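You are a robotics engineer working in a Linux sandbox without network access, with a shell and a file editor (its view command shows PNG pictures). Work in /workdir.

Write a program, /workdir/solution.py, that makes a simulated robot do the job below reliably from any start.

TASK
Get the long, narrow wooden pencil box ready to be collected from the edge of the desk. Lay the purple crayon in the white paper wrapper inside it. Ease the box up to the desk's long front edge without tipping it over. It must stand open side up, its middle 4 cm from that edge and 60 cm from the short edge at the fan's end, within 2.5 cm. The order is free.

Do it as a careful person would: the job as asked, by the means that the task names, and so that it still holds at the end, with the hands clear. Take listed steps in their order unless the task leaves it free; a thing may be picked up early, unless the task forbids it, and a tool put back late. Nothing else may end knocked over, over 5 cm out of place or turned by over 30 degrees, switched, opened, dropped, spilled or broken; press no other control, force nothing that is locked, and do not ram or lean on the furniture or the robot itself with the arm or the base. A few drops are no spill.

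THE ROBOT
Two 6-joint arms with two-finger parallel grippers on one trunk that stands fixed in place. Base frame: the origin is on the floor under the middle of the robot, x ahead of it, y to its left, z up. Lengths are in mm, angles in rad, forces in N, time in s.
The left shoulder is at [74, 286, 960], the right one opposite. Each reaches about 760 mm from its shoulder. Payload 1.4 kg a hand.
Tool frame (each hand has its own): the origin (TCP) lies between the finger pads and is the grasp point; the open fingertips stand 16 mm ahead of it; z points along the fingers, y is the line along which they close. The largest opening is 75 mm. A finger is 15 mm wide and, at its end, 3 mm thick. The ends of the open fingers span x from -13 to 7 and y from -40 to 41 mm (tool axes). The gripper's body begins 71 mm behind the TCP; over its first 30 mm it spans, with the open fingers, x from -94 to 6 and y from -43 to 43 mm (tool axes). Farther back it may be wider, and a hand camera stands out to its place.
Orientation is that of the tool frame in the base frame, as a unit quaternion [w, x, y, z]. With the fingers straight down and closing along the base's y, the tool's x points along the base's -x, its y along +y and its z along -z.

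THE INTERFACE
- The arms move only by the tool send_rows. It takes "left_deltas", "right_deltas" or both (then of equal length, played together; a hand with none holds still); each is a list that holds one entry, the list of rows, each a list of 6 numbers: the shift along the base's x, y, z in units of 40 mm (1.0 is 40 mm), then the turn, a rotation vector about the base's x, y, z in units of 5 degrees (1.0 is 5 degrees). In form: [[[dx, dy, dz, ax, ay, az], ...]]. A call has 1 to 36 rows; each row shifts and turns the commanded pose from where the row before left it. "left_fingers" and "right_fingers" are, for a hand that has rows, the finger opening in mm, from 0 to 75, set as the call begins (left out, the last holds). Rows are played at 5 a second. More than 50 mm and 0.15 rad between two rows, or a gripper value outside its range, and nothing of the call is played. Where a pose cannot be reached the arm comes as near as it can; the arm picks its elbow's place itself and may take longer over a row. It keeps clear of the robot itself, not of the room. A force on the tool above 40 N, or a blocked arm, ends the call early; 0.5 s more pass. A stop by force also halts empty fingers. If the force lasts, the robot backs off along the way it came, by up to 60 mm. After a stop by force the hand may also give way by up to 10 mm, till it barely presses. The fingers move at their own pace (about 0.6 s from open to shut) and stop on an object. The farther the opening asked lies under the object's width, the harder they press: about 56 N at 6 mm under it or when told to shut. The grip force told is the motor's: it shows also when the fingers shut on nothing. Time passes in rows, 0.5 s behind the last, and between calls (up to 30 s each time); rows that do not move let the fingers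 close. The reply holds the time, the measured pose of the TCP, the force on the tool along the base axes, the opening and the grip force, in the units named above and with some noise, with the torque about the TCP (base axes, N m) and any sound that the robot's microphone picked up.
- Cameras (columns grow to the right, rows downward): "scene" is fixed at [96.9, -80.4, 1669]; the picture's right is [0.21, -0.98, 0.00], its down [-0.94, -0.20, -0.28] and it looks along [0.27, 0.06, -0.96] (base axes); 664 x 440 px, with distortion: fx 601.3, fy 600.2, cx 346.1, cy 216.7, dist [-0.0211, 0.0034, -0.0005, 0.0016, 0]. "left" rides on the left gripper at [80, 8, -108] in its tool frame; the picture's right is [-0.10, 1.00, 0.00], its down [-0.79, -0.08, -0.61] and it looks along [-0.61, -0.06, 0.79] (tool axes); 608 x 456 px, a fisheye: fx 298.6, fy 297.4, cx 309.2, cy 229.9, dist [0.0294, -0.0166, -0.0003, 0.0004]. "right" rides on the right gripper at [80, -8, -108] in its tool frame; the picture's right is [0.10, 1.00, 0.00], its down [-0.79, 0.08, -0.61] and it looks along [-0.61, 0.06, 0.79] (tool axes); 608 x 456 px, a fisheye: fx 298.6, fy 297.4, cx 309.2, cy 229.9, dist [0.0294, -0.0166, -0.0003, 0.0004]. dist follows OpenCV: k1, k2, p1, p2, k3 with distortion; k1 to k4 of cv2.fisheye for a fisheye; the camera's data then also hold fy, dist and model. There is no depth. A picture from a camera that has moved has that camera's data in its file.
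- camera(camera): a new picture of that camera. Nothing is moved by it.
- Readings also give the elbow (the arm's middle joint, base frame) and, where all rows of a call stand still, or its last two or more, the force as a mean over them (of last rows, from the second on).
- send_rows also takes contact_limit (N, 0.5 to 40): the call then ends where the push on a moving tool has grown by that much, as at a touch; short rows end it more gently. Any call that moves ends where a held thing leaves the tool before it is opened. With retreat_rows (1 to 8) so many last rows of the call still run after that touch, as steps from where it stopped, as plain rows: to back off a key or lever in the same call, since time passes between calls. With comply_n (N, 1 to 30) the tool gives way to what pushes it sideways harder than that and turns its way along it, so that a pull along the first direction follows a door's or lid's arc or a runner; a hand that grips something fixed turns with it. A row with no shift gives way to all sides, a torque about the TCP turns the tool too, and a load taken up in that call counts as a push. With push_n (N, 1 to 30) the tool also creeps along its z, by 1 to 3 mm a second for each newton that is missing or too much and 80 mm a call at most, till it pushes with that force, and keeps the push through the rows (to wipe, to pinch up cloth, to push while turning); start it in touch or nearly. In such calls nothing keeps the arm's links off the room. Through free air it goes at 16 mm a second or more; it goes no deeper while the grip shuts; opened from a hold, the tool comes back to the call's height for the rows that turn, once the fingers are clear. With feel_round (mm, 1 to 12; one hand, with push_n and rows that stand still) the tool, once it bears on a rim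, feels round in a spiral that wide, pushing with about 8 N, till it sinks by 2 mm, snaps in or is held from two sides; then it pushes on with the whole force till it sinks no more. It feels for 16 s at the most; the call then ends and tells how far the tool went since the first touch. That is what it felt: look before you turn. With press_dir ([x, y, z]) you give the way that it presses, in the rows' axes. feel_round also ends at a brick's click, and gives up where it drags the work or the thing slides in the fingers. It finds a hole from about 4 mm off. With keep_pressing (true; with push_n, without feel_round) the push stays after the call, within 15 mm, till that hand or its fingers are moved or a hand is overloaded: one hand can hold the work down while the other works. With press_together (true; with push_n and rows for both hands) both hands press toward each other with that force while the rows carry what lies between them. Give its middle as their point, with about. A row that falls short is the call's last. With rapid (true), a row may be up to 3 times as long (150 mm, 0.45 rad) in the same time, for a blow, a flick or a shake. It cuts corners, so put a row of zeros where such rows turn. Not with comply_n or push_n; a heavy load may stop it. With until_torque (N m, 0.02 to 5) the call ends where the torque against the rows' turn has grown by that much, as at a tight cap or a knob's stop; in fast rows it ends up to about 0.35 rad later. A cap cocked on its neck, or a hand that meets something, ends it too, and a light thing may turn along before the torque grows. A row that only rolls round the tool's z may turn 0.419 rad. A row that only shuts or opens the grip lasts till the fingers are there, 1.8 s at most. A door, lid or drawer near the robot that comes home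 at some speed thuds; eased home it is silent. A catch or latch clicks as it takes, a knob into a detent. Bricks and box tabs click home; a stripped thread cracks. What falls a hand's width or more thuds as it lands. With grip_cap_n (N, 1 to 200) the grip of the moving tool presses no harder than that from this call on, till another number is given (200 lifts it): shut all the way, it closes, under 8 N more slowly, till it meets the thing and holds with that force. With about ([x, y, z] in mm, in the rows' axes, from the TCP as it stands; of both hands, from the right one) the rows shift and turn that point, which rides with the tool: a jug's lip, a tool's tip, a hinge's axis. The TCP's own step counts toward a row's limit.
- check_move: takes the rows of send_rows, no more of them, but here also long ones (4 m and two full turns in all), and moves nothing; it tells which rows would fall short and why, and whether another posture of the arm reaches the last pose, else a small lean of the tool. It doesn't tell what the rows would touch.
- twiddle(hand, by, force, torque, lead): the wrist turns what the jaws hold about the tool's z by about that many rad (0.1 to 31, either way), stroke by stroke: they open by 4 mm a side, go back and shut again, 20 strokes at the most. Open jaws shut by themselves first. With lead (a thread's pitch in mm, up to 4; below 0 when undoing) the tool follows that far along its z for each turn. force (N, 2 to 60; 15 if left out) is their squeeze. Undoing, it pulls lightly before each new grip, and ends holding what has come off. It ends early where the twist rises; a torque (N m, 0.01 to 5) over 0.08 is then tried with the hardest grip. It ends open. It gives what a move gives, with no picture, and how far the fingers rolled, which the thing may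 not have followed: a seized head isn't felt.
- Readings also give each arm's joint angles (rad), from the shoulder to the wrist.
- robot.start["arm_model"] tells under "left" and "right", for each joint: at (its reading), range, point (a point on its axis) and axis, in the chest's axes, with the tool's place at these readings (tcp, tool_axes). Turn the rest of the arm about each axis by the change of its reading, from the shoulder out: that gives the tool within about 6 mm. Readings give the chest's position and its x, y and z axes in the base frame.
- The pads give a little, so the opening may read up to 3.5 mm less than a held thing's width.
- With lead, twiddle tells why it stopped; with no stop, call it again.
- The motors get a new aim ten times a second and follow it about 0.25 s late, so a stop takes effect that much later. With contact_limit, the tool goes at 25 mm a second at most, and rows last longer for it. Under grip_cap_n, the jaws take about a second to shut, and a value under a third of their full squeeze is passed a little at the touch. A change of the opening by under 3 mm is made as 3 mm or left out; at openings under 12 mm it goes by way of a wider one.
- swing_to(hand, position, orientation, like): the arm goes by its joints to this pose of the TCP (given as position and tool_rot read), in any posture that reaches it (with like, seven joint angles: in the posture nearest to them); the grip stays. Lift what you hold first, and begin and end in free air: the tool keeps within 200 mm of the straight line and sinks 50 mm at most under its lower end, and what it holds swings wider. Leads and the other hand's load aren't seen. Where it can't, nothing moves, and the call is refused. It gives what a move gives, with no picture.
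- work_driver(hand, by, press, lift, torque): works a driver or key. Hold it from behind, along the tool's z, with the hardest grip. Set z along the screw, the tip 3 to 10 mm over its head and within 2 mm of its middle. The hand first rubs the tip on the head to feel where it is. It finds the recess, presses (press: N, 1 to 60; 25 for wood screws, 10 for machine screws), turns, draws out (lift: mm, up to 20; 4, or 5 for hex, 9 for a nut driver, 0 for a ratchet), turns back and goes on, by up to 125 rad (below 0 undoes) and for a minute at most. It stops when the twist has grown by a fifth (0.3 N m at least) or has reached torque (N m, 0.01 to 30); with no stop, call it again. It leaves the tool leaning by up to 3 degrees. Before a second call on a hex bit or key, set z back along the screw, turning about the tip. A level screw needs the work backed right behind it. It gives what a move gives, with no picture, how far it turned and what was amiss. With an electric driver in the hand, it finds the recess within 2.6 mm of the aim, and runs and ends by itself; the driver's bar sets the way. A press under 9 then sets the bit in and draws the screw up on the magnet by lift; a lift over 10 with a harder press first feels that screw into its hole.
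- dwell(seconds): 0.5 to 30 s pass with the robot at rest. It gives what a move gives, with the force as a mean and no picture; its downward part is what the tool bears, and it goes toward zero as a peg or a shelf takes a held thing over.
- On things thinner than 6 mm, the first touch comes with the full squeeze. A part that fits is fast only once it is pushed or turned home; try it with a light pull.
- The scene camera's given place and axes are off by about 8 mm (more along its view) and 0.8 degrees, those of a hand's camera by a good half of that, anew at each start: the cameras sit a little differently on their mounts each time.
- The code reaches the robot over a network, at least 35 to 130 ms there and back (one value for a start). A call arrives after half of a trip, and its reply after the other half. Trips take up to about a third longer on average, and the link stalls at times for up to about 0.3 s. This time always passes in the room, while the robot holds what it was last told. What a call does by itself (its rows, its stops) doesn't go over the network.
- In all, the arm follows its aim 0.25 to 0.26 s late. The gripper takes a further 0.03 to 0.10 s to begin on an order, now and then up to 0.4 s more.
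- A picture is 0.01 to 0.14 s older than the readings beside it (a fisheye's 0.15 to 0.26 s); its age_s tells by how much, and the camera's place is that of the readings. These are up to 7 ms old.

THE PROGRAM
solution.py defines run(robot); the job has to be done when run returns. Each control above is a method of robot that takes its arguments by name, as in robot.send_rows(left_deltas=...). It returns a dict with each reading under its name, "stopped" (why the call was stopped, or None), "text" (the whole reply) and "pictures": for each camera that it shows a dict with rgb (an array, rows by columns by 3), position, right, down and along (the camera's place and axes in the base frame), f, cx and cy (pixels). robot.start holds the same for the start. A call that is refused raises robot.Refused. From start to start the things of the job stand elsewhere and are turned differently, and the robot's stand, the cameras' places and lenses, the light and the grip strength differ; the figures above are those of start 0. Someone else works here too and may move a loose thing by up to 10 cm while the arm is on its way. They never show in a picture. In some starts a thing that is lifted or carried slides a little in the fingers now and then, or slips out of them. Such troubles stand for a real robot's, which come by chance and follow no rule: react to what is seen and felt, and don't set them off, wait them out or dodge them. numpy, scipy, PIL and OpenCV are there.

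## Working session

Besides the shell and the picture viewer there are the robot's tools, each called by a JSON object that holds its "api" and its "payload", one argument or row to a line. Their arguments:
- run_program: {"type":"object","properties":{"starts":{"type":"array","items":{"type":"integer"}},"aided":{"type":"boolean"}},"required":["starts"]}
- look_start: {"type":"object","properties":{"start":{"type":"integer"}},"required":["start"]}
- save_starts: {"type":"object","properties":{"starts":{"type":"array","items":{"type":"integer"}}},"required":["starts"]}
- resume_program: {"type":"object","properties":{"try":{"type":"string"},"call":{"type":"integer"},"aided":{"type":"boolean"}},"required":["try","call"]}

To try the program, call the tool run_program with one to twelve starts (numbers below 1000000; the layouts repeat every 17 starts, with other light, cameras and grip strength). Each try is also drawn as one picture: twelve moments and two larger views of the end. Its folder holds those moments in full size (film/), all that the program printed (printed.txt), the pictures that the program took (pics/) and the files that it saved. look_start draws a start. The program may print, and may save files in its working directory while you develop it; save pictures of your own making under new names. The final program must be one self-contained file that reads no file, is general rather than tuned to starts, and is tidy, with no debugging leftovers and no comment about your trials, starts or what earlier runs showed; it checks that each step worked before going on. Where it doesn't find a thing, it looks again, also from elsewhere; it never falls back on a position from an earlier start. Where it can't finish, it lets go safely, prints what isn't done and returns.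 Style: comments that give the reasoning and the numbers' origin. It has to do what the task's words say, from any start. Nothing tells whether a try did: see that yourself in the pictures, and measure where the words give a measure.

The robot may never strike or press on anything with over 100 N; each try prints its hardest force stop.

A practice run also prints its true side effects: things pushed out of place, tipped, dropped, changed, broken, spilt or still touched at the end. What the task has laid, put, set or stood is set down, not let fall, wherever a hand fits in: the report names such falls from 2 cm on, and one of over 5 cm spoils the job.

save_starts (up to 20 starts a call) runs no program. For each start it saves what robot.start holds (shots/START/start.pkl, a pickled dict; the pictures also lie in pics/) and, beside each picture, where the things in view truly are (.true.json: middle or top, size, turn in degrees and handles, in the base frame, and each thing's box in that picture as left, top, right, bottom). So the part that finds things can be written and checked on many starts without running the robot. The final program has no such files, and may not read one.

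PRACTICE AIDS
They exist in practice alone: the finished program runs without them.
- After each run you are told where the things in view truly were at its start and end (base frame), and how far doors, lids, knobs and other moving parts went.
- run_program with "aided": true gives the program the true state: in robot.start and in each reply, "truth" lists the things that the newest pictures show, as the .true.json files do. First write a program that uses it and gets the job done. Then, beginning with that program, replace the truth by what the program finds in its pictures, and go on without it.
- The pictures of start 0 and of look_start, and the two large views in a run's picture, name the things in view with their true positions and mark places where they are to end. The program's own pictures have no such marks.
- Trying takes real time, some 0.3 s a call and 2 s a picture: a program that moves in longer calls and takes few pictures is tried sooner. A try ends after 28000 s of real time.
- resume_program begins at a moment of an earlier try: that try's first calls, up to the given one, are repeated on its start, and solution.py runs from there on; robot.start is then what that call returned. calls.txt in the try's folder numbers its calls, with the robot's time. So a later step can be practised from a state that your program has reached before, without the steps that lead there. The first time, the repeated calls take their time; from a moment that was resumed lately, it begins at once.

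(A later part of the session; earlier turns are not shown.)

{"api": "run_program", "payload": {
  "starts": [733,532,1020,1021,1022,1023,1024,1025,1026,1027,1028,1029]
}}

```text
start 733: the program ran to its end; ended at 196 s after 105 calls; force stops 0; side effects: none; picture: runs/029_start733/film.png
truly, at the start (base frame, mm): crayon middle [551.0, 123.0, 764.0], turned 116.0 degrees; pencil box top [519.0, -52.0, 764.0], turned 90.0 degrees; pencil box middle [519.0, -52.0, 775.0], turned 90.0 degrees; walnut desk top [820.0, 220.0, 760.0], turned 0.0 degrees; chalk slate middle [580.0, -550.0, 765.0], turned 0.0 degrees
truly, at the end (base frame, mm): crayon middle [445.0, -82.0, 768.0], turned 89.0 degrees; pencil box top [463.0, -118.0, 764.0], turned 89.0 degrees; pencil box middle [463.0, -118.0, 775.0], turned 89.0 degrees; walnut desk top [820.0, 220.0, 760.0], turned 0.0 degrees; chalk slate middle [580.0, -550.0, 765.0], turned 0.0 degrees
truly, parts that move: winding key turns from 0 (shut) to 1440 (open) degrees: -0 at the start, -0 to -0 on the way, -0 at the end; music box lid turns from 0 (shut) to 100 (open) degrees: -0 at the start, -0 to -0 on the way, -0 at the end
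Setback: a thing is no longer where it was
Done: the crayon lies in the box, and the box stands at its place by the edge.

start 532: the program ran to its end; ended at 231 s after 125 calls; force stops 0; side effects: none; picture: runs/029_start532/film.png
truly, at the start (base frame, mm): crayon middle [192.0, 182.0, 764.0], turned 125.0 degrees; pencil box top [356.0, 47.0, 764.0], turned 135.0 degrees; pencil box middle [356.0, 47.0, 775.0], turned 135.0 degrees; walnut desk top [318.0, 417.0, 760.0], turned 45.0 degrees; felt board eraser middle [364.0, 279.0, 776.0], turned 53.0 degrees; winding key middle [409.0, 338.0, 796.0], turned to -0.0 degrees (shut 0.0, open 1440.0); notepad middle [283.0, 368.0, 764.0], turned -43.0 degrees; music box lid middle [459.0, 388.0, 850.0], turned to -0.0 degrees (shut 0.0, open 100.0); music box middle [460.0, 389.0, 797.0], turned 45.0 degrees; coin middle [346.0, 474.0, 761.0], turned 45.0 degrees; reading record card middle [180.0, 470.0, 760.0], turned -45.0 degrees; coin middle [392.0, 484.0, 761.0], turned 75.0 degrees; tumbler middle [622.0, 311.0, 806.0], turned -45.0 degrees; coin middle [424.0, 523.0, 761.0], turned 105.0 degrees; checked duster middle [686.0, 108.0, 763.0], its own corners [[680.0, -139.0, 763.0], [914.0, 90.0, 764.0], [696.0, 331.0, 765.0], [463.0, 104.0, 764.0]], 100% lying open
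truly, at the end (base frame, mm): crayon middle [275.0, -46.0, 768.0], turned 134.0 degrees; pencil box top [297.0, -64.0, 764.0], turned 134.0 degrees; pencil box middle [297.0, -64.0, 775.0], turned 134.0 degrees; walnut desk top [318.0, 417.0, 760.0], turned 45.0 degrees; reading record card middle [180.0, 470.0, 760.0], turned -45.0 degrees; coin middle [346.0, 474.0, 761.0], turned 45.0 degrees; notepad middle [283.0, 368.0, 764.0], turned -43.0 degrees; music box lid middle [459.0, 388.0, 850.0], turned to -0.0 degrees (shut 0.0, open 100.0); ink pad middle [321.0, 576.0, 767.0], turned 45.0 degrees; coin middle [392.0, 484.0, 761.0], turned 75.0 degrees; winding key middle [409.0, 338.0, 796.0], turned to -0.0 degrees (shut 0.0, open 1440.0); coin middle [424.0, 523.0, 761.0], turned 105.0 degrees; ink pad lid middle [374.0, 629.0, 772.0], turned to 180.0 degrees (shut 0.0, open 180.0); music box middle [460.0, 389.0, 797.0], turned 45.0 degrees; felt board eraser middle [364.0, 279.0, 776.0], turned 53.0 degrees; money box middle [502.0, 629.0, 800.0], turned 45.0 degrees
truly, parts that move: winding key turns from 0 (shut) to 1440 (open) degrees: -0 at the start, -0 to -0 on the way, -0 at the end; music box lid turns from 0 (shut) to 100 (open) degrees: -0 at the start, -0 to -0 on the way, -0 at the end; ink pad lid turns from 0 (shut) to 180 (open) degrees: 180 at the start, 180 to 180 on the way, 180 at the end
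Done: the crayon lies in the box, and the box stands at its place by the edge.

start 1020: the program ran to its end; ended at 168 s after 100 calls; force stops 0; side effects: none; picture: runs/029_start1020/film.png
truly, at the start (base frame, mm): crayon middle [310.0, 42.0, 764.0], turned -161.0 degrees; pencil box top [449.0, -74.0, 764.0], turned 135.0 degrees; pencil box middle [449.0, -74.0, 775.0], turned 135.0 degrees; walnut desk top [389.0, 346.0, 760.0], turned 45.0 degrees; felt board eraser middle [435.0, 209.0, 776.0], turned 53.0 degrees; notepad middle [354.0, 297.0, 764.0], turned -43.0 degrees; winding key middle [480.0, 267.0, 796.0], turned to -0.0 degrees (shut 0.0, open 1440.0); music box lid middle [530.0, 318.0, 850.0], turned to -0.0 degrees (shut 0.0, open 100.0); reading record card middle [251.0, 399.0, 760.0], turned -45.0 degrees; music box middle [530.0, 318.0, 797.0], turned 45.0 degrees; coin middle [417.0, 403.0, 761.0], turned 45.0 degrees; coin middle [463.0, 414.0, 761.0], turned 75.0 degrees
truly, at the end (base frame, mm): crayon middle [335.0, -142.0, 768.0], turned 135.0 degrees; pencil box top [371.0, -148.0, 764.0], turned 135.0 degrees; pencil box middle [371.0, -148.0, 775.0], turned 135.0 degrees; walnut desk top [389.0, 346.0, 760.0], turned 45.0 degrees; rubber stamp middle [276.0, 530.0, 799.0], turned -33.0 degrees; reading record card middle [251.0, 399.0, 760.0], turned -45.0 degrees; coloured pencil middle [153.0, 527.0, 763.0], turned -135.0 degrees; dial middle [248.0, 658.0, 808.0], turned to 0.0 degrees (shut 0.0, open 355.0); ink pad middle [392.0, 505.0, 767.0], turned 45.0 degrees; coloured pencil middle [139.0, 577.0, 763.0], turned -127.0 degrees; coin middle [417.0, 403.0, 761.0], turned 45.0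 degrees; reading timer middle [248.0, 658.0, 777.0], turned -45.0 degrees; notepad middle [354.0, 297.0, 764.0], turned -43.0 degrees; coloured pencil middle [100.0, 595.0, 763.0], turned -138.0 degrees; ink pad lid middle [445.0, 558.0, 772.0], turned to 180.0 degrees (shut 0.0, open 180.0); coin middle [463.0, 414.0, 761.0], turned 75.0 degrees
truly, parts that move: winding key turns from 0 (shut) to 1440 (open) degrees: -0 at the start, -0 to -0 on the way, -0 at the end; music box lid turns from 0 (shut) to 100 (open) degrees: -0 at the start, -0 to -0 on the way, -0 at the end; dial turns from 0 (shut) to 355 (open) degrees: 0 at the start, 0 to 0 on the way, 0 at the end; ink pad lid turns from 0 (shut) to 180 (open) degrees: 180 at the start, 180 to 180 on the way, 180 at the end
Done: the crayon lies in the box, and the box stands at its place by the edge.

start 1021: the program ran to its end; ended at 246 s after 135 calls; force stops 0; side effects: none; picture: runs/029_start1021/film.png
truly, at the start (base frame, mm): crayon middle [354.0, 2.0, 764.0], turned 154.0 degrees; pencil box top [367.0, 97.0, 764.0], turned 135.0 degrees; pencil box middle [367.0, 97.0, 775.0], turned 135.0 degrees; walnut desk top [354.0, 382.0, 760.0], turned 45.0 degrees; felt board eraser middle [400.0, 244.0, 776.0], turned 53.0 degrees; winding key middle [444.0, 303.0, 796.0], turned to -0.0 degrees (shut 0.0, open 1440.0); notepad middle [318.0, 332.0, 764.0], turned -43.0 degrees; music box lid middle [495.0, 353.0, 850.0], turned to -0.0 degrees (shut 0.0, open 100.0); music box middle [495.0, 353.0, 797.0], turned 45.0 degrees; reading record card middle [216.0, 435.0, 760.0], turned -45.0 degrees; coin middle [382.0, 438.0, 761.0], turned 45.0 degrees; coin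 middle [428.0, 449.0, 761.0], turned 75.0 degrees; tumbler middle [658.0, 276.0, 806.0], turned -45.0 degrees; coin middle [460.0, 488.0, 761.0], turned 105.0 degrees; ink pad middle [356.0, 540.0, 767.0], turned 45.0 degrees
truly, at the end (base frame, mm): crayon middle [299.0, -103.0, 768.0], turned 134.0 degrees; pencil box top [336.0, -112.0, 764.0], turned 134.0 degrees; pencil box middle [336.0, -112.0, 775.0], turned 134.0 degrees; walnut desk top [354.0, 382.0, 760.0], turned 45.0 degrees; ink pad middle [356.0, 540.0, 767.0], turned 45.0 degrees; coin middle [382.0, 438.0, 761.0], turned 45.0 degrees; notepad middle [318.0, 332.0, 764.0], turned -43.0 degrees; coin middle [428.0, 449.0, 761.0], turned 75.0 degrees; ink pad lid middle [410.0, 594.0, 772.0], turned to 180.0 degrees (shut 0.0, open 180.0); music box lid middle [495.0, 353.0, 850.0], turned to -0.0 degrees (shut 0.0, open 100.0); coin middle [460.0, 488.0, 761.0], turned 105.0 degrees; winding key middle [444.0, 303.0, 796.0], turned to -0.0 degrees (shut 0.0, open 1440.0); money box lid middle [534.0, 590.0, 843.0], turned to -0.0 degrees (shut 0.0, open 110.0); music box middle [495.0, 353.0, 797.0], turned 45.0 degrees; felt board eraser middle [400.0, 244.0, 776.0], turned 53.0 degrees; money box middle [538.0, 594.0, 800.0], turned 45.0 degrees
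truly, parts that move: winding key turns from 0 (shut) to 1440 (open) degrees: -0 at the start, -0 to -0 on the way, -0 at the end; music box lid turns from 0 (shut) to 100 (open) degrees: -0 at the start, -0 to -0 on the way, -0 at the end; ink pad lid turns from 0 (shut) to 180 (open) degrees: 180 at the start, 180 to 180 on the way, 180 at the end; dial turns from 0 (shut) to 355 (open) degrees: 0 at the start, 0 to 0 on the way, 0 at the end; money box lid turns from 0 (shut) to 110 (open) degrees: -0 at the start, -0 to -0 on the way, -0 at the end
Setback: a thing is no longer where it was
Done: the crayon lies in the box, and the box stands at its place by the edge.

start 1022: the program ran to its end; ended at 173 s after 92 calls; force stops 0; side effects: none; picture: runs/029_start1022/film.png
truly, at the start (base frame, mm): crayon middle [551.0, 123.0, 764.0], turned 116.0 degrees; pencil box top [519.0, -52.0, 764.0], turned 90.0 degrees; pencil box middle [519.0, -52.0, 775.0], turned 90.0 degrees; walnut desk top [820.0, 220.0, 760.0], turned 0.0 degrees
truly, at the end (base frame, mm): crayon middle [463.0, -82.0, 768.0], turned 91.0 degrees; pencil box top [462.0, -117.0, 764.0], turned 89.0 degrees; pencil box middle [462.0, -117.0, 775.0], turned 89.0 degrees; walnut desk top [820.0, 220.0, 760.0], turned 0.0 degrees; chalk slate middle [580.0, -550.0, 765.0], turned 0.0 degrees
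truly, parts that move: winding key turns from 0 (shut) to 1440 (open) degrees: -0 at the start, -0 to -0 on the way, -0 at the end; music box lid turns from 0 (shut) to 100 (open) degrees: -0 at the start, -0 to -0 on the way, -0 at the end
Done: the crayon lies in the box, and the box stands at its place by the edge.

start 1023: the program ran to its end; ended at 176 s after 99 calls; force stops 0; side effects: none; picture: runs/029_start1023/film.png
truly, at the start (base frame, mm): crayon middle [281.0, 124.0, 764.0], turned 1.0 degrees; pencil box top [498.0, 21.0, 764.0], turned 135.0 degrees; pencil box middle [498.0, 21.0, 775.0], turned 135.0 degrees; walnut desk top [424.0, 382.0, 760.0], turned 45.0 degrees; felt board eraser middle [470.0, 244.0, 776.0], turned 53.0 degrees; notepad middle [389.0, 332.0, 764.0], turned -43.0 degrees; winding key middle [515.0, 303.0, 796.0], turned to -0.0 degrees (shut 0.0, open 1440.0); reading record card middle [286.0, 435.0, 760.0], turned -45.0 degrees; music box lid middle [565.0, 353.0, 850.0], turned to -0.0 degrees (shut 0.0, open 100.0)
truly, at the end (base frame, mm): crayon middle [380.0, -104.0, 768.0], turned -46.0 degrees; pencil box top [413.0, -106.0, 764.0], turned 134.0 degrees; pencil box middle [413.0, -106.0, 775.0], turned 134.0 degrees; walnut desk top [424.0, 382.0, 760.0], turned 45.0 degrees; rubber stamp middle [311.0, 566.0, 799.0], turned -33.0 degrees; reading record card middle [286.0, 435.0, 760.0], turned -45.0 degrees; coloured pencil middle [188.0, 563.0, 763.0], turned -135.0 degrees; coloured pencil middle [174.0, 612.0, 763.0], turned -127.0 degrees; dial middle [283.0, 693.0, 808.0], turned to 0.0 degrees (shut 0.0, open 355.0); ink pad middle [427.0, 540.0, 767.0], turned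 45.0 degrees; coloured pencil middle [135.0, 630.0, 763.0], turned -138.0 degrees; notepad middle [389.0, 332.0, 764.0], turned -43.0 degrees; reading timer middle [283.0, 693.0, 777.0], turned -45.0 degrees; coin middle [453.0, 438.0, 761.0], turned 45.0 degrees; ink pad lid middle [481.0, 594.0, 772.0], turned to 180.0 degrees (shut 0.0, open 180.0); coin middle [499.0, 449.0, 761.0], turned 75.0 degrees
truly, parts that move: winding key turns from 0 (shut) to 1440 (open) degrees: -0 at the start, -0 to -0 on the way, -0 at the end; music box lid turns from 0 (shut) to 100 (open) degrees: -0 at the start, -0 to -0 on the way, -0 at the end; dial turns from 0 (shut) to 355 (open) degrees: 0 at the start, 0 to 0 on the way, 0 at the end; ink pad lid turns from 0 (shut) to 180 (open) degrees: 180 at the start, 180 to 180 on the way, 180 at the end
Done: the crayon lies in the box, and the box stands at its place by the edge.

start 1024: the program ran to its end; ended at 164 s after 97 calls; force stops 0; side effects: none; picture: runs/029_start1024/film.png
truly, at the start (base frame, mm): crayon middle [279.0, 259.0, 764.0], turned 4.0 degrees; pencil box top [372.0, 93.0, 764.0], turned 135.0 degrees; pencil box middle [372.0, 93.0, 775.0], turned 135.0 degrees; walnut desk top [389.0, 417.0, 760.0], turned 45.0 degrees; felt board eraser middle [435.0, 279.0, 776.0], turned 53.0 degrees; notepad middle [354.0, 368.0, 764.0], turned -43.0 degrees; winding key middle [480.0, 338.0, 796.0], turned to -0.0 degrees (shut 0.0, open 1440.0); music box lid middle [530.0, 388.0, 850.0], turned to -0.0 degrees (shut 0.0, open 100.0); reading record card middle [251.0, 470.0, 760.0], turned -45.0 degrees; music box middle [530.0, 389.0, 797.0], turned 45.0 degrees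; coin middle [417.0, 474.0, 761.0], turned 45.0 degrees; coin middle [463.0, 484.0, 761.0], turned 75.0 degrees; rubber stamp middle [276.0, 601.0, 799.0], turned -33.0 degrees; ink pad middle [392.0, 576.0, 767.0], turned 45.0 degrees; coin middle [495.0, 523.0, 761.0], turned 105.0 degrees
truly, at the end (base frame, mm): crayon middle [350.0, -73.0, 768.0], turned -47.0 degrees; pencil box top [378.0, -72.0, 764.0], turned 134.0 degrees; pencil box middle [378.0, -72.0, 775.0], turned 134.0 degrees; walnut desk top [389.0, 417.0, 760.0], turned 45.0 degrees; reading record card middle [251.0, 470.0, 760.0], turned -45.0 degrees; rubber stamp middle [276.0, 601.0, 799.0], turned -33.0 degrees; notepad middle [354.0, 368.0, 764.0], turned -43.0 degrees; coloured pencil middle [153.0, 598.0, 763.0], turned -135.0 degrees; coin middle [417.0, 474.0, 761.0], turned 45.0 degrees; ink pad middle [392.0, 576.0, 767.0], turned 45.0 degrees; coloured pencil middle [139.0, 648.0, 763.0], turned -127.0 degrees; coin middle [463.0, 484.0, 761.0], turned 75.0 degrees; music box lid middle [530.0, 388.0, 850.0], turned to -0.0 degrees (shut 0.0, open 100.0); winding key middle [480.0, 338.0, 796.0], turned to -0.0 degrees (shut 0.0, open 1440.0); ink pad lid middle [445.0, 629.0, 772.0], turned to 180.0 degrees (shut 0.0, open 180.0); coin middle [495.0, 523.0, 761.0], turned 105.0 degrees
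truly, parts that move: winding key turns from 0 (shut) to 1440 (open) degrees: -0 at the start, -0 to -0 on the way, -0 at the end; music box lid turns from 0 (shut) to 100 (open) degrees: -0 at the start, -0 to -0 on the way, -0 at the end; dial turns from 0 (shut) to 355 (open) degrees: 0 at the start, 0 to 0 on the way, 0 at the end; ink pad lid turns from 0 (shut) to 180 (open) degrees: 180 at the start, 180 to 180 on the way, 180 at the end
Done: the crayon lies in the box, and the box stands at its place by the edge.

start 1025: the program ran to its end; ended at 241 s after 138 calls; force stops 0; side effects: none; picture: runs/029_start1025/film.png
truly, at the start (base frame, mm): crayon middle [192.0, 182.0, 764.0], turned 124.0 degrees; pencil box top [356.0, 47.0, 764.0], turned 135.0 degrees; pencil box middle [356.0, 47.0, 775.0], turned 135.0 degrees; walnut desk top [318.0, 417.0, 760.0], turned 45.0 degrees; felt board eraser middle [364.0, 279.0, 776.0], turned 53.0 degrees; winding key middle [409.0, 338.0, 796.0], turned to -0.0 degrees (shut 0.0, open 1440.0); music box lid middle [459.0, 388.0, 850.0], turned to -0.0 degrees (shut 0.0, open 100.0); notepad middle [283.0, 368.0, 764.0], turned -43.0 degrees; music box middle [460.0, 389.0, 797.0], turned 45.0 degrees; coin middle [347.0, 474.0, 761.0], turned 45.0 degrees; tumbler middle [622.0, 311.0, 806.0], turned -45.0 degrees; coin middle [393.0, 484.0, 761.0], turned 75.0 degrees; reading record card middle [180.0, 470.0, 760.0], turned -45.0 degrees; coin middle [424.0, 523.0, 761.0], turned 105.0 degrees; water jug middle [658.0, 474.0, 865.0], turned 45.0 degrees; ink pad middle [321.0, 576.0, 767.0], turned 45.0 degrees
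truly, at the end (base frame, mm): crayon middle [272.0, -59.0, 768.0], turned 134.0 degrees; pencil box top [301.0, -69.0, 764.0], turned 134.0 degrees; pencil box middle [301.0, -69.0, 775.0], turned 134.0 degrees; walnut desk top [318.0, 417.0, 760.0], turned 45.0 degrees; reading record card middle [180.0, 470.0, 760.0], turned -45.0 degrees; rubber stamp middle [205.0, 601.0, 799.0], turned -33.0 degrees; coin middle [347.0, 474.0, 761.0], turned 45.0 degrees; notepad middle [283.0, 368.0, 764.0], turned -43.0 degrees; music box lid middle [459.0, 388.0, 850.0], turned to -0.0 degrees (shut 0.0, open 100.0); ink pad middle [321.0, 576.0, 767.0], turned 45.0 degrees; coin middle [393.0, 484.0, 761.0], turned 75.0 degrees; winding key middle [409.0, 338.0, 796.0], turned to -0.0 degrees (shut 0.0, open 1440.0); coin middle [424.0, 523.0, 761.0], turned 105.0 degrees; ink pad lid middle [375.0, 629.0, 772.0], turned to 180.0 degrees (shut 0.0, open 180.0); music box middle [460.0, 389.0, 797.0], turned 45.0 degrees; felt board eraser middle [364.0, 279.0, 776.0], turned 53.0 degrees
truly, parts that move: winding key turns from 0 (shut) to 1440 (open) degrees: -0 at the start, -0 to -0 on the way, -0 at the end; music box lid turns from 0 (shut) to 100 (open) degrees: -0 at the start, -0 to -0 on the way, -0 at the end; ink pad lid turns from 0 (shut) to 180 (open) degrees: 180 at the start, 180 to 180 on the way, 180 at the end
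Setback: a thing is no longer where it was
Done: the crayon lies in the box, and the box stands at its place by the edge.

start 1026: the program ran to its end; ended at 172 s after 100 calls; force stops 0; side effects: none; picture: runs/029_start1026/film.png
truly, at the start (base frame, mm): crayon middle [318.0, 194.0, 764.0], turned 76.0 degrees; pencil box top [398.0, -53.0, 764.0], turned 135.0 degrees; pencil box middle [398.0, -53.0, 775.0], turned 135.0 degrees; walnut desk top [389.0, 346.0, 760.0], turned 45.0 degrees; felt board eraser middle [435.0, 209.0, 776.0], turned 53.0 degrees; notepad middle [354.0, 297.0, 764.0], turned -43.0 degrees; winding key middle [480.0, 267.0, 796.0], turned to -0.0 degrees (shut 0.0, open 1440.0); music box lid middle [530.0, 318.0, 850.0], turned to -0.0 degrees (shut 0.0, open 100.0); reading record card middle [251.0, 399.0, 760.0], turned -45.0 degrees; music box middle [530.0, 318.0, 797.0], turned 45.0 degrees; coin middle [417.0, 403.0, 761.0], turned 45.0 degrees
truly, at the end (base frame, mm): crayon middle [335.0, -135.0, 768.0], turned -47.0 degrees; pencil box top [369.0, -143.0, 764.0], turned 135.0 degrees; pencil box middle [369.0, -143.0, 775.0], turned 135.0 degrees; walnut desk top [389.0, 346.0, 760.0], turned 45.0 degrees; rubber stamp middle [276.0, 530.0, 799.0], turned -33.0 degrees; reading record card middle [251.0, 399.0, 760.0], turned -45.0 degrees; coloured pencil middle [153.0, 527.0, 763.0], turned -135.0 degrees; dial middle [248.0, 658.0, 808.0], turned to 0.0 degrees (shut 0.0, open 355.0); ink pad middle [392.0, 505.0, 767.0], turned 45.0 degrees; coloured pencil middle [139.0, 577.0, 763.0], turned -127.0 degrees; reading timer middle [248.0, 658.0, 777.0], turned -45.0 degrees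; coin middle [417.0, 403.0, 761.0], turned 45.0 degrees; ink pad lid middle [445.0, 558.0, 772.0], turned to 180.0 degrees (shut 0.0, open 180.0); notepad middle [354.0, 297.0, 764.0], turned -43.0 degrees; coin middle [463.0, 414.0, 761.0], turned 75.0 degrees; music box lid middle [530.0, 318.0, 850.0], turned to -0.0 degrees (shut 0.0, open 100.0)
truly, parts that move: winding key turns from 0 (shut) to 1440 (open) degrees: -0 at the start, -0 to -0 on the way, -0 at the end; music box lid turns from 0 (shut) to 100 (open) degrees: -0 at the start, -0 to -0 on the way, -0 at the end; dial turns from 0 (shut) to 355 (open) degrees: 0 at the start, 0 to 0 on the way, 0 at the end; ink pad lid turns from 0 (shut) to 180 (open) degrees: 180 at the start, 180 to 180 on the way, 180 at the end
Done: the crayon lies in the box, and the box stands at its place by the edge.

start 1027: the program ran to its end; ended at 266 s after 138 calls; force stops 0; side effects: none; picture: runs/029_start1027/film.png
truly, at the start (base frame, mm): crayon middle [312.0, 194.0, 764.0], turned 90.0 degrees; pencil box top [420.0, 45.0, 764.0], turned 135.0 degrees; pencil box middle [420.0, 45.0, 775.0], turned 135.0 degrees; walnut desk top [318.0, 417.0, 760.0], turned 45.0 degrees; felt board eraser middle [364.0, 279.0, 776.0], turned 53.0 degrees; winding key middle [409.0, 338.0, 796.0], turned to -0.0 degrees (shut 0.0, open 1440.0); notepad middle [283.0, 368.0, 764.0], turned -43.0 degrees; music box lid middle [459.0, 388.0, 850.0], turned to -0.0 degrees (shut 0.0, open 100.0); music box middle [460.0, 389.0, 797.0], turned 45.0 degrees; coin middle [346.0, 474.0, 761.0], turned 45.0 degrees; reading record card middle [180.0, 470.0, 760.0], turned -45.0 degrees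; coin middle [392.0, 484.0, 761.0], turned 75.0 degrees; tumbler middle [622.0, 311.0, 806.0], turned -45.0 degrees
truly, at the end (base frame, mm): crayon middle [264.0, -65.0, 768.0], turned 134.0 degrees; pencil box top [300.0, -71.0, 764.0], turned 134.0 degrees; pencil box middle [300.0, -71.0, 775.0], turned 134.0 degrees; walnut desk top [318.0, 417.0, 760.0], turned 45.0 degrees; reading record card middle [180.0, 470.0, 760.0], turned -45.0 degrees; coin middle [346.0, 474.0, 761.0], turned 45.0 degrees; notepad middle [283.0, 368.0, 764.0], turned -43.0 degrees; ink pad middle [321.0, 576.0, 767.0], turned 45.0 degrees; music box lid middle [459.0, 388.0, 850.0], turned to -0.0 degrees (shut 0.0, open 100.0); coin middle [392.0, 484.0, 761.0], turned 75.0 degrees; winding key middle [409.0, 338.0, 796.0], turned to -0.0 degrees (shut 0.0, open 1440.0); coin middle [424.0, 523.0, 761.0], turned 105.0 degrees; ink pad lid middle [374.0, 629.0, 772.0], turned to 180.0 degrees (shut 0.0, open 180.0); music box middle [460.0, 389.0, 797.0], turned 45.0 degrees; coloured pencil middle [82.0, 598.0, 763.0], turned -135.0 degrees; felt board eraser middle [364.0, 279.0, 776.0], turned 53.0 degrees
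truly, parts that move: winding key turns from 0 (shut) to 1440 (open) degrees: -0 at the start, -0 to -0 on the way, -0 at the end; music box lid turns from 0 (shut) to 100 (open) degrees: -0 at the start, -0 to -0 on the way, -0 at the end; ink pad lid turns from 0 (shut) to 180 (open) degrees: 180 at the start, 180 to 180 on the way, 180 at the end
Setback: a thing is no longer where it was
Done: the crayon lies in the box, and the box stands at its place by the edge.

start 1028: the program ran to its end; ended at 157 s after 91 calls; force stops 0; side effects: none; picture: runs/029_start1028/film.png
truly, at the start (base frame, mm): crayon middle [314.0, 226.0, 764.0], turned 160.0 degrees; pencil box top [419.0, -55.0, 764.0], turned 135.0 degrees; pencil box middle [419.0, -55.0, 775.0], turned 135.0 degrees; walnut desk top [389.0, 346.0, 760.0], turned 45.0 degrees; felt board eraser middle [435.0, 209.0, 776.0], turned 53.0 degrees; notepad middle [354.0, 297.0, 764.0], turned -43.0 degrees; winding key middle [480.0, 267.0, 796.0], turned to -0.0 degrees (shut 0.0, open 1440.0); music box lid middle [530.0, 318.0, 850.0], turned to -0.0 degrees (shut 0.0, open 100.0); music box middle [530.0, 318.0, 797.0], turned 45.0 degrees; reading record card middle [251.0, 399.0, 760.0], turned -45.0 degrees; coin middle [417.0, 403.0, 761.0], turned 45.0 degrees; coin middle [463.0, 414.0, 761.0], turned 75.0 degrees; coin middle [495.0, 452.0, 761.0], turned 105.0 degrees; tumbler middle [693.0, 240.0, 806.0], turned -45.0 degrees
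truly, at the end (base frame, mm): crayon middle [343.0, -136.0, 768.0], turned 134.0 degrees; pencil box top [374.0, -148.0, 764.0], turned 134.0 degrees; pencil box middle [374.0, -148.0, 775.0], turned 134.0 degrees; walnut desk top [389.0, 346.0, 760.0], turned 45.0 degrees; rubber stamp middle [276.0, 530.0, 799.0], turned -33.0 degrees; reading record card middle [251.0, 399.0, 760.0], turned -45.0 degrees; coloured pencil middle [153.0, 527.0, 763.0], turned -135.0 degrees; dial middle [248.0, 658.0, 808.0], turned to 0.0 degrees (shut 0.0, open 355.0); ink pad middle [392.0, 505.0, 767.0], turned 45.0 degrees; reading timer middle [248.0, 658.0, 777.0], turned -45.0 degrees; coin middle [417.0, 403.0, 761.0], turned 45.0 degrees; notepad middle [354.0, 297.0, 764.0], turned -43.0 degrees; ink pad lid middle [445.0, 558.0, 772.0], turned to 180.0 degrees (shut 0.0, open 180.0); coin middle [463.0, 414.0, 761.0], turned 75.0 degrees; coin middle [495.0, 452.0, 761.0], turned 105.0 degrees; music box lid middle [530.0, 318.0, 850.0], turned to -0.0 degrees (shut 0.0, open 100.0)
truly, parts that move: winding key turns from 0 (shut) to 1440 (open) degrees: -0 at the start, -0 to -0 on the way, -0 at the end; music box lid turns from 0 (shut) to 100 (open) degrees: -0 at the start, -0 to -0 on the way, -0 at the end; dial turns from 0 (shut) to 355 (open) degrees: 0 at the start, 0 to 0 on the way, 0 at the end; ink pad lid turns from 0 (shut) to 180 (open) degrees: 180 at the start, 180 to 180 on the way, 180 at the end
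Done: the crayon lies in the box, and the box stands at its place by the edge.

start 1029: the program ran to its end; ended at 165 s after 90 calls; force stops 0; side effects: none; picture: runs/029_start1029/film.png
truly, at the start (base frame, mm): crayon middle [370.0, 148.0, 764.0], turned 120.0 degrees; pencil box top [448.0, -43.0, 764.0], turned 135.0 degrees; pencil box middle [448.0, -43.0, 775.0], turned 135.0 degrees; walnut desk top [389.0, 346.0, 760.0], turned 45.0 degrees; felt board eraser middle [435.0, 209.0, 776.0], turned 53.0 degrees; notepad middle [354.0, 297.0, 764.0], turned -43.0 degrees; winding key middle [480.0, 267.0, 796.0], turned to -0.0 degrees (shut 0.0, open 1440.0); music box lid middle [530.0, 318.0, 850.0], turned to -0.0 degrees (shut 0.0, open 100.0); music box middle [530.0, 318.0, 797.0], turned 45.0 degrees; reading record card middle [251.0, 399.0, 760.0], turned -45.0 degrees; coin middle [417.0, 403.0, 761.0], turned 45.0 degrees; coin middle [463.0, 414.0, 761.0], turned 75.0 degrees; tumbler middle [693.0, 240.0, 806.0], turned -45.0 degrees; coin middle [495.0, 452.0, 761.0], turned 105.0 degrees
truly, at the end (base frame, mm): crayon middle [342.0, -130.0, 768.0], turned 134.0 degrees; pencil box top [368.0, -141.0, 764.0], turned 134.0 degrees; pencil box middle [368.0, -141.0, 775.0], turned 134.0 degrees; walnut desk top [389.0, 346.0, 760.0], turned 45.0 degrees; rubber stamp middle [276.0, 530.0, 799.0], turned -33.0 degrees; reading record card middle [251.0, 399.0, 760.0], turned -45.0 degrees; ink pad middle [392.0, 505.0, 767.0], turned 45.0 degrees; coin middle [417.0, 403.0, 761.0], turned 45.0 degrees; ink pad lid middle [445.0, 558.0, 772.0], turned to 180.0 degrees (shut 0.0, open 180.0); notepad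 middle [354.0, 297.0, 764.0], turned -43.0 degrees; coin middle [463.0, 414.0, 761.0], turned 75.0 degrees; coin middle [495.0, 452.0, 761.0], turned 105.0 degrees; music box lid middle [530.0, 318.0, 850.0], turned to -0.0 degrees (shut 0.0, open 100.0); coloured pencil middle [481.0, 694.0, 828.0], turned 134.0 degrees; money box lid middle [569.0, 555.0, 843.0], turned to -0.0 degrees (shut 0.0, open 110.0); coloured pencil middle [487.0, 701.0, 828.0], turned 135.0 degrees
truly, parts that move: winding key turns from 0 (shut) to 1440 (open) degrees: -0 at the start, -0 to -0 on the way, -0 at the end; music box lid turns from 0 (shut) to 100 (open) degrees: -0 at the start, -0 to -0 on the way, -0 at the end; ink pad lid turns from 0 (shut) to 180 (open) degrees: 180 at the start, 180 to 180 on the way, 180 at the end; money box lid turns from 0 (shut) to 110 (open) degrees: -0 at the start, -0 to -0 on the way, -0 at the end; dial turns from 0 (shut) to 355 (open) degrees: 0 at the start, 0 to 0 on the way, 0 at the end
Done: the crayon lies in the box, and the box stands at its place by the edge.
```

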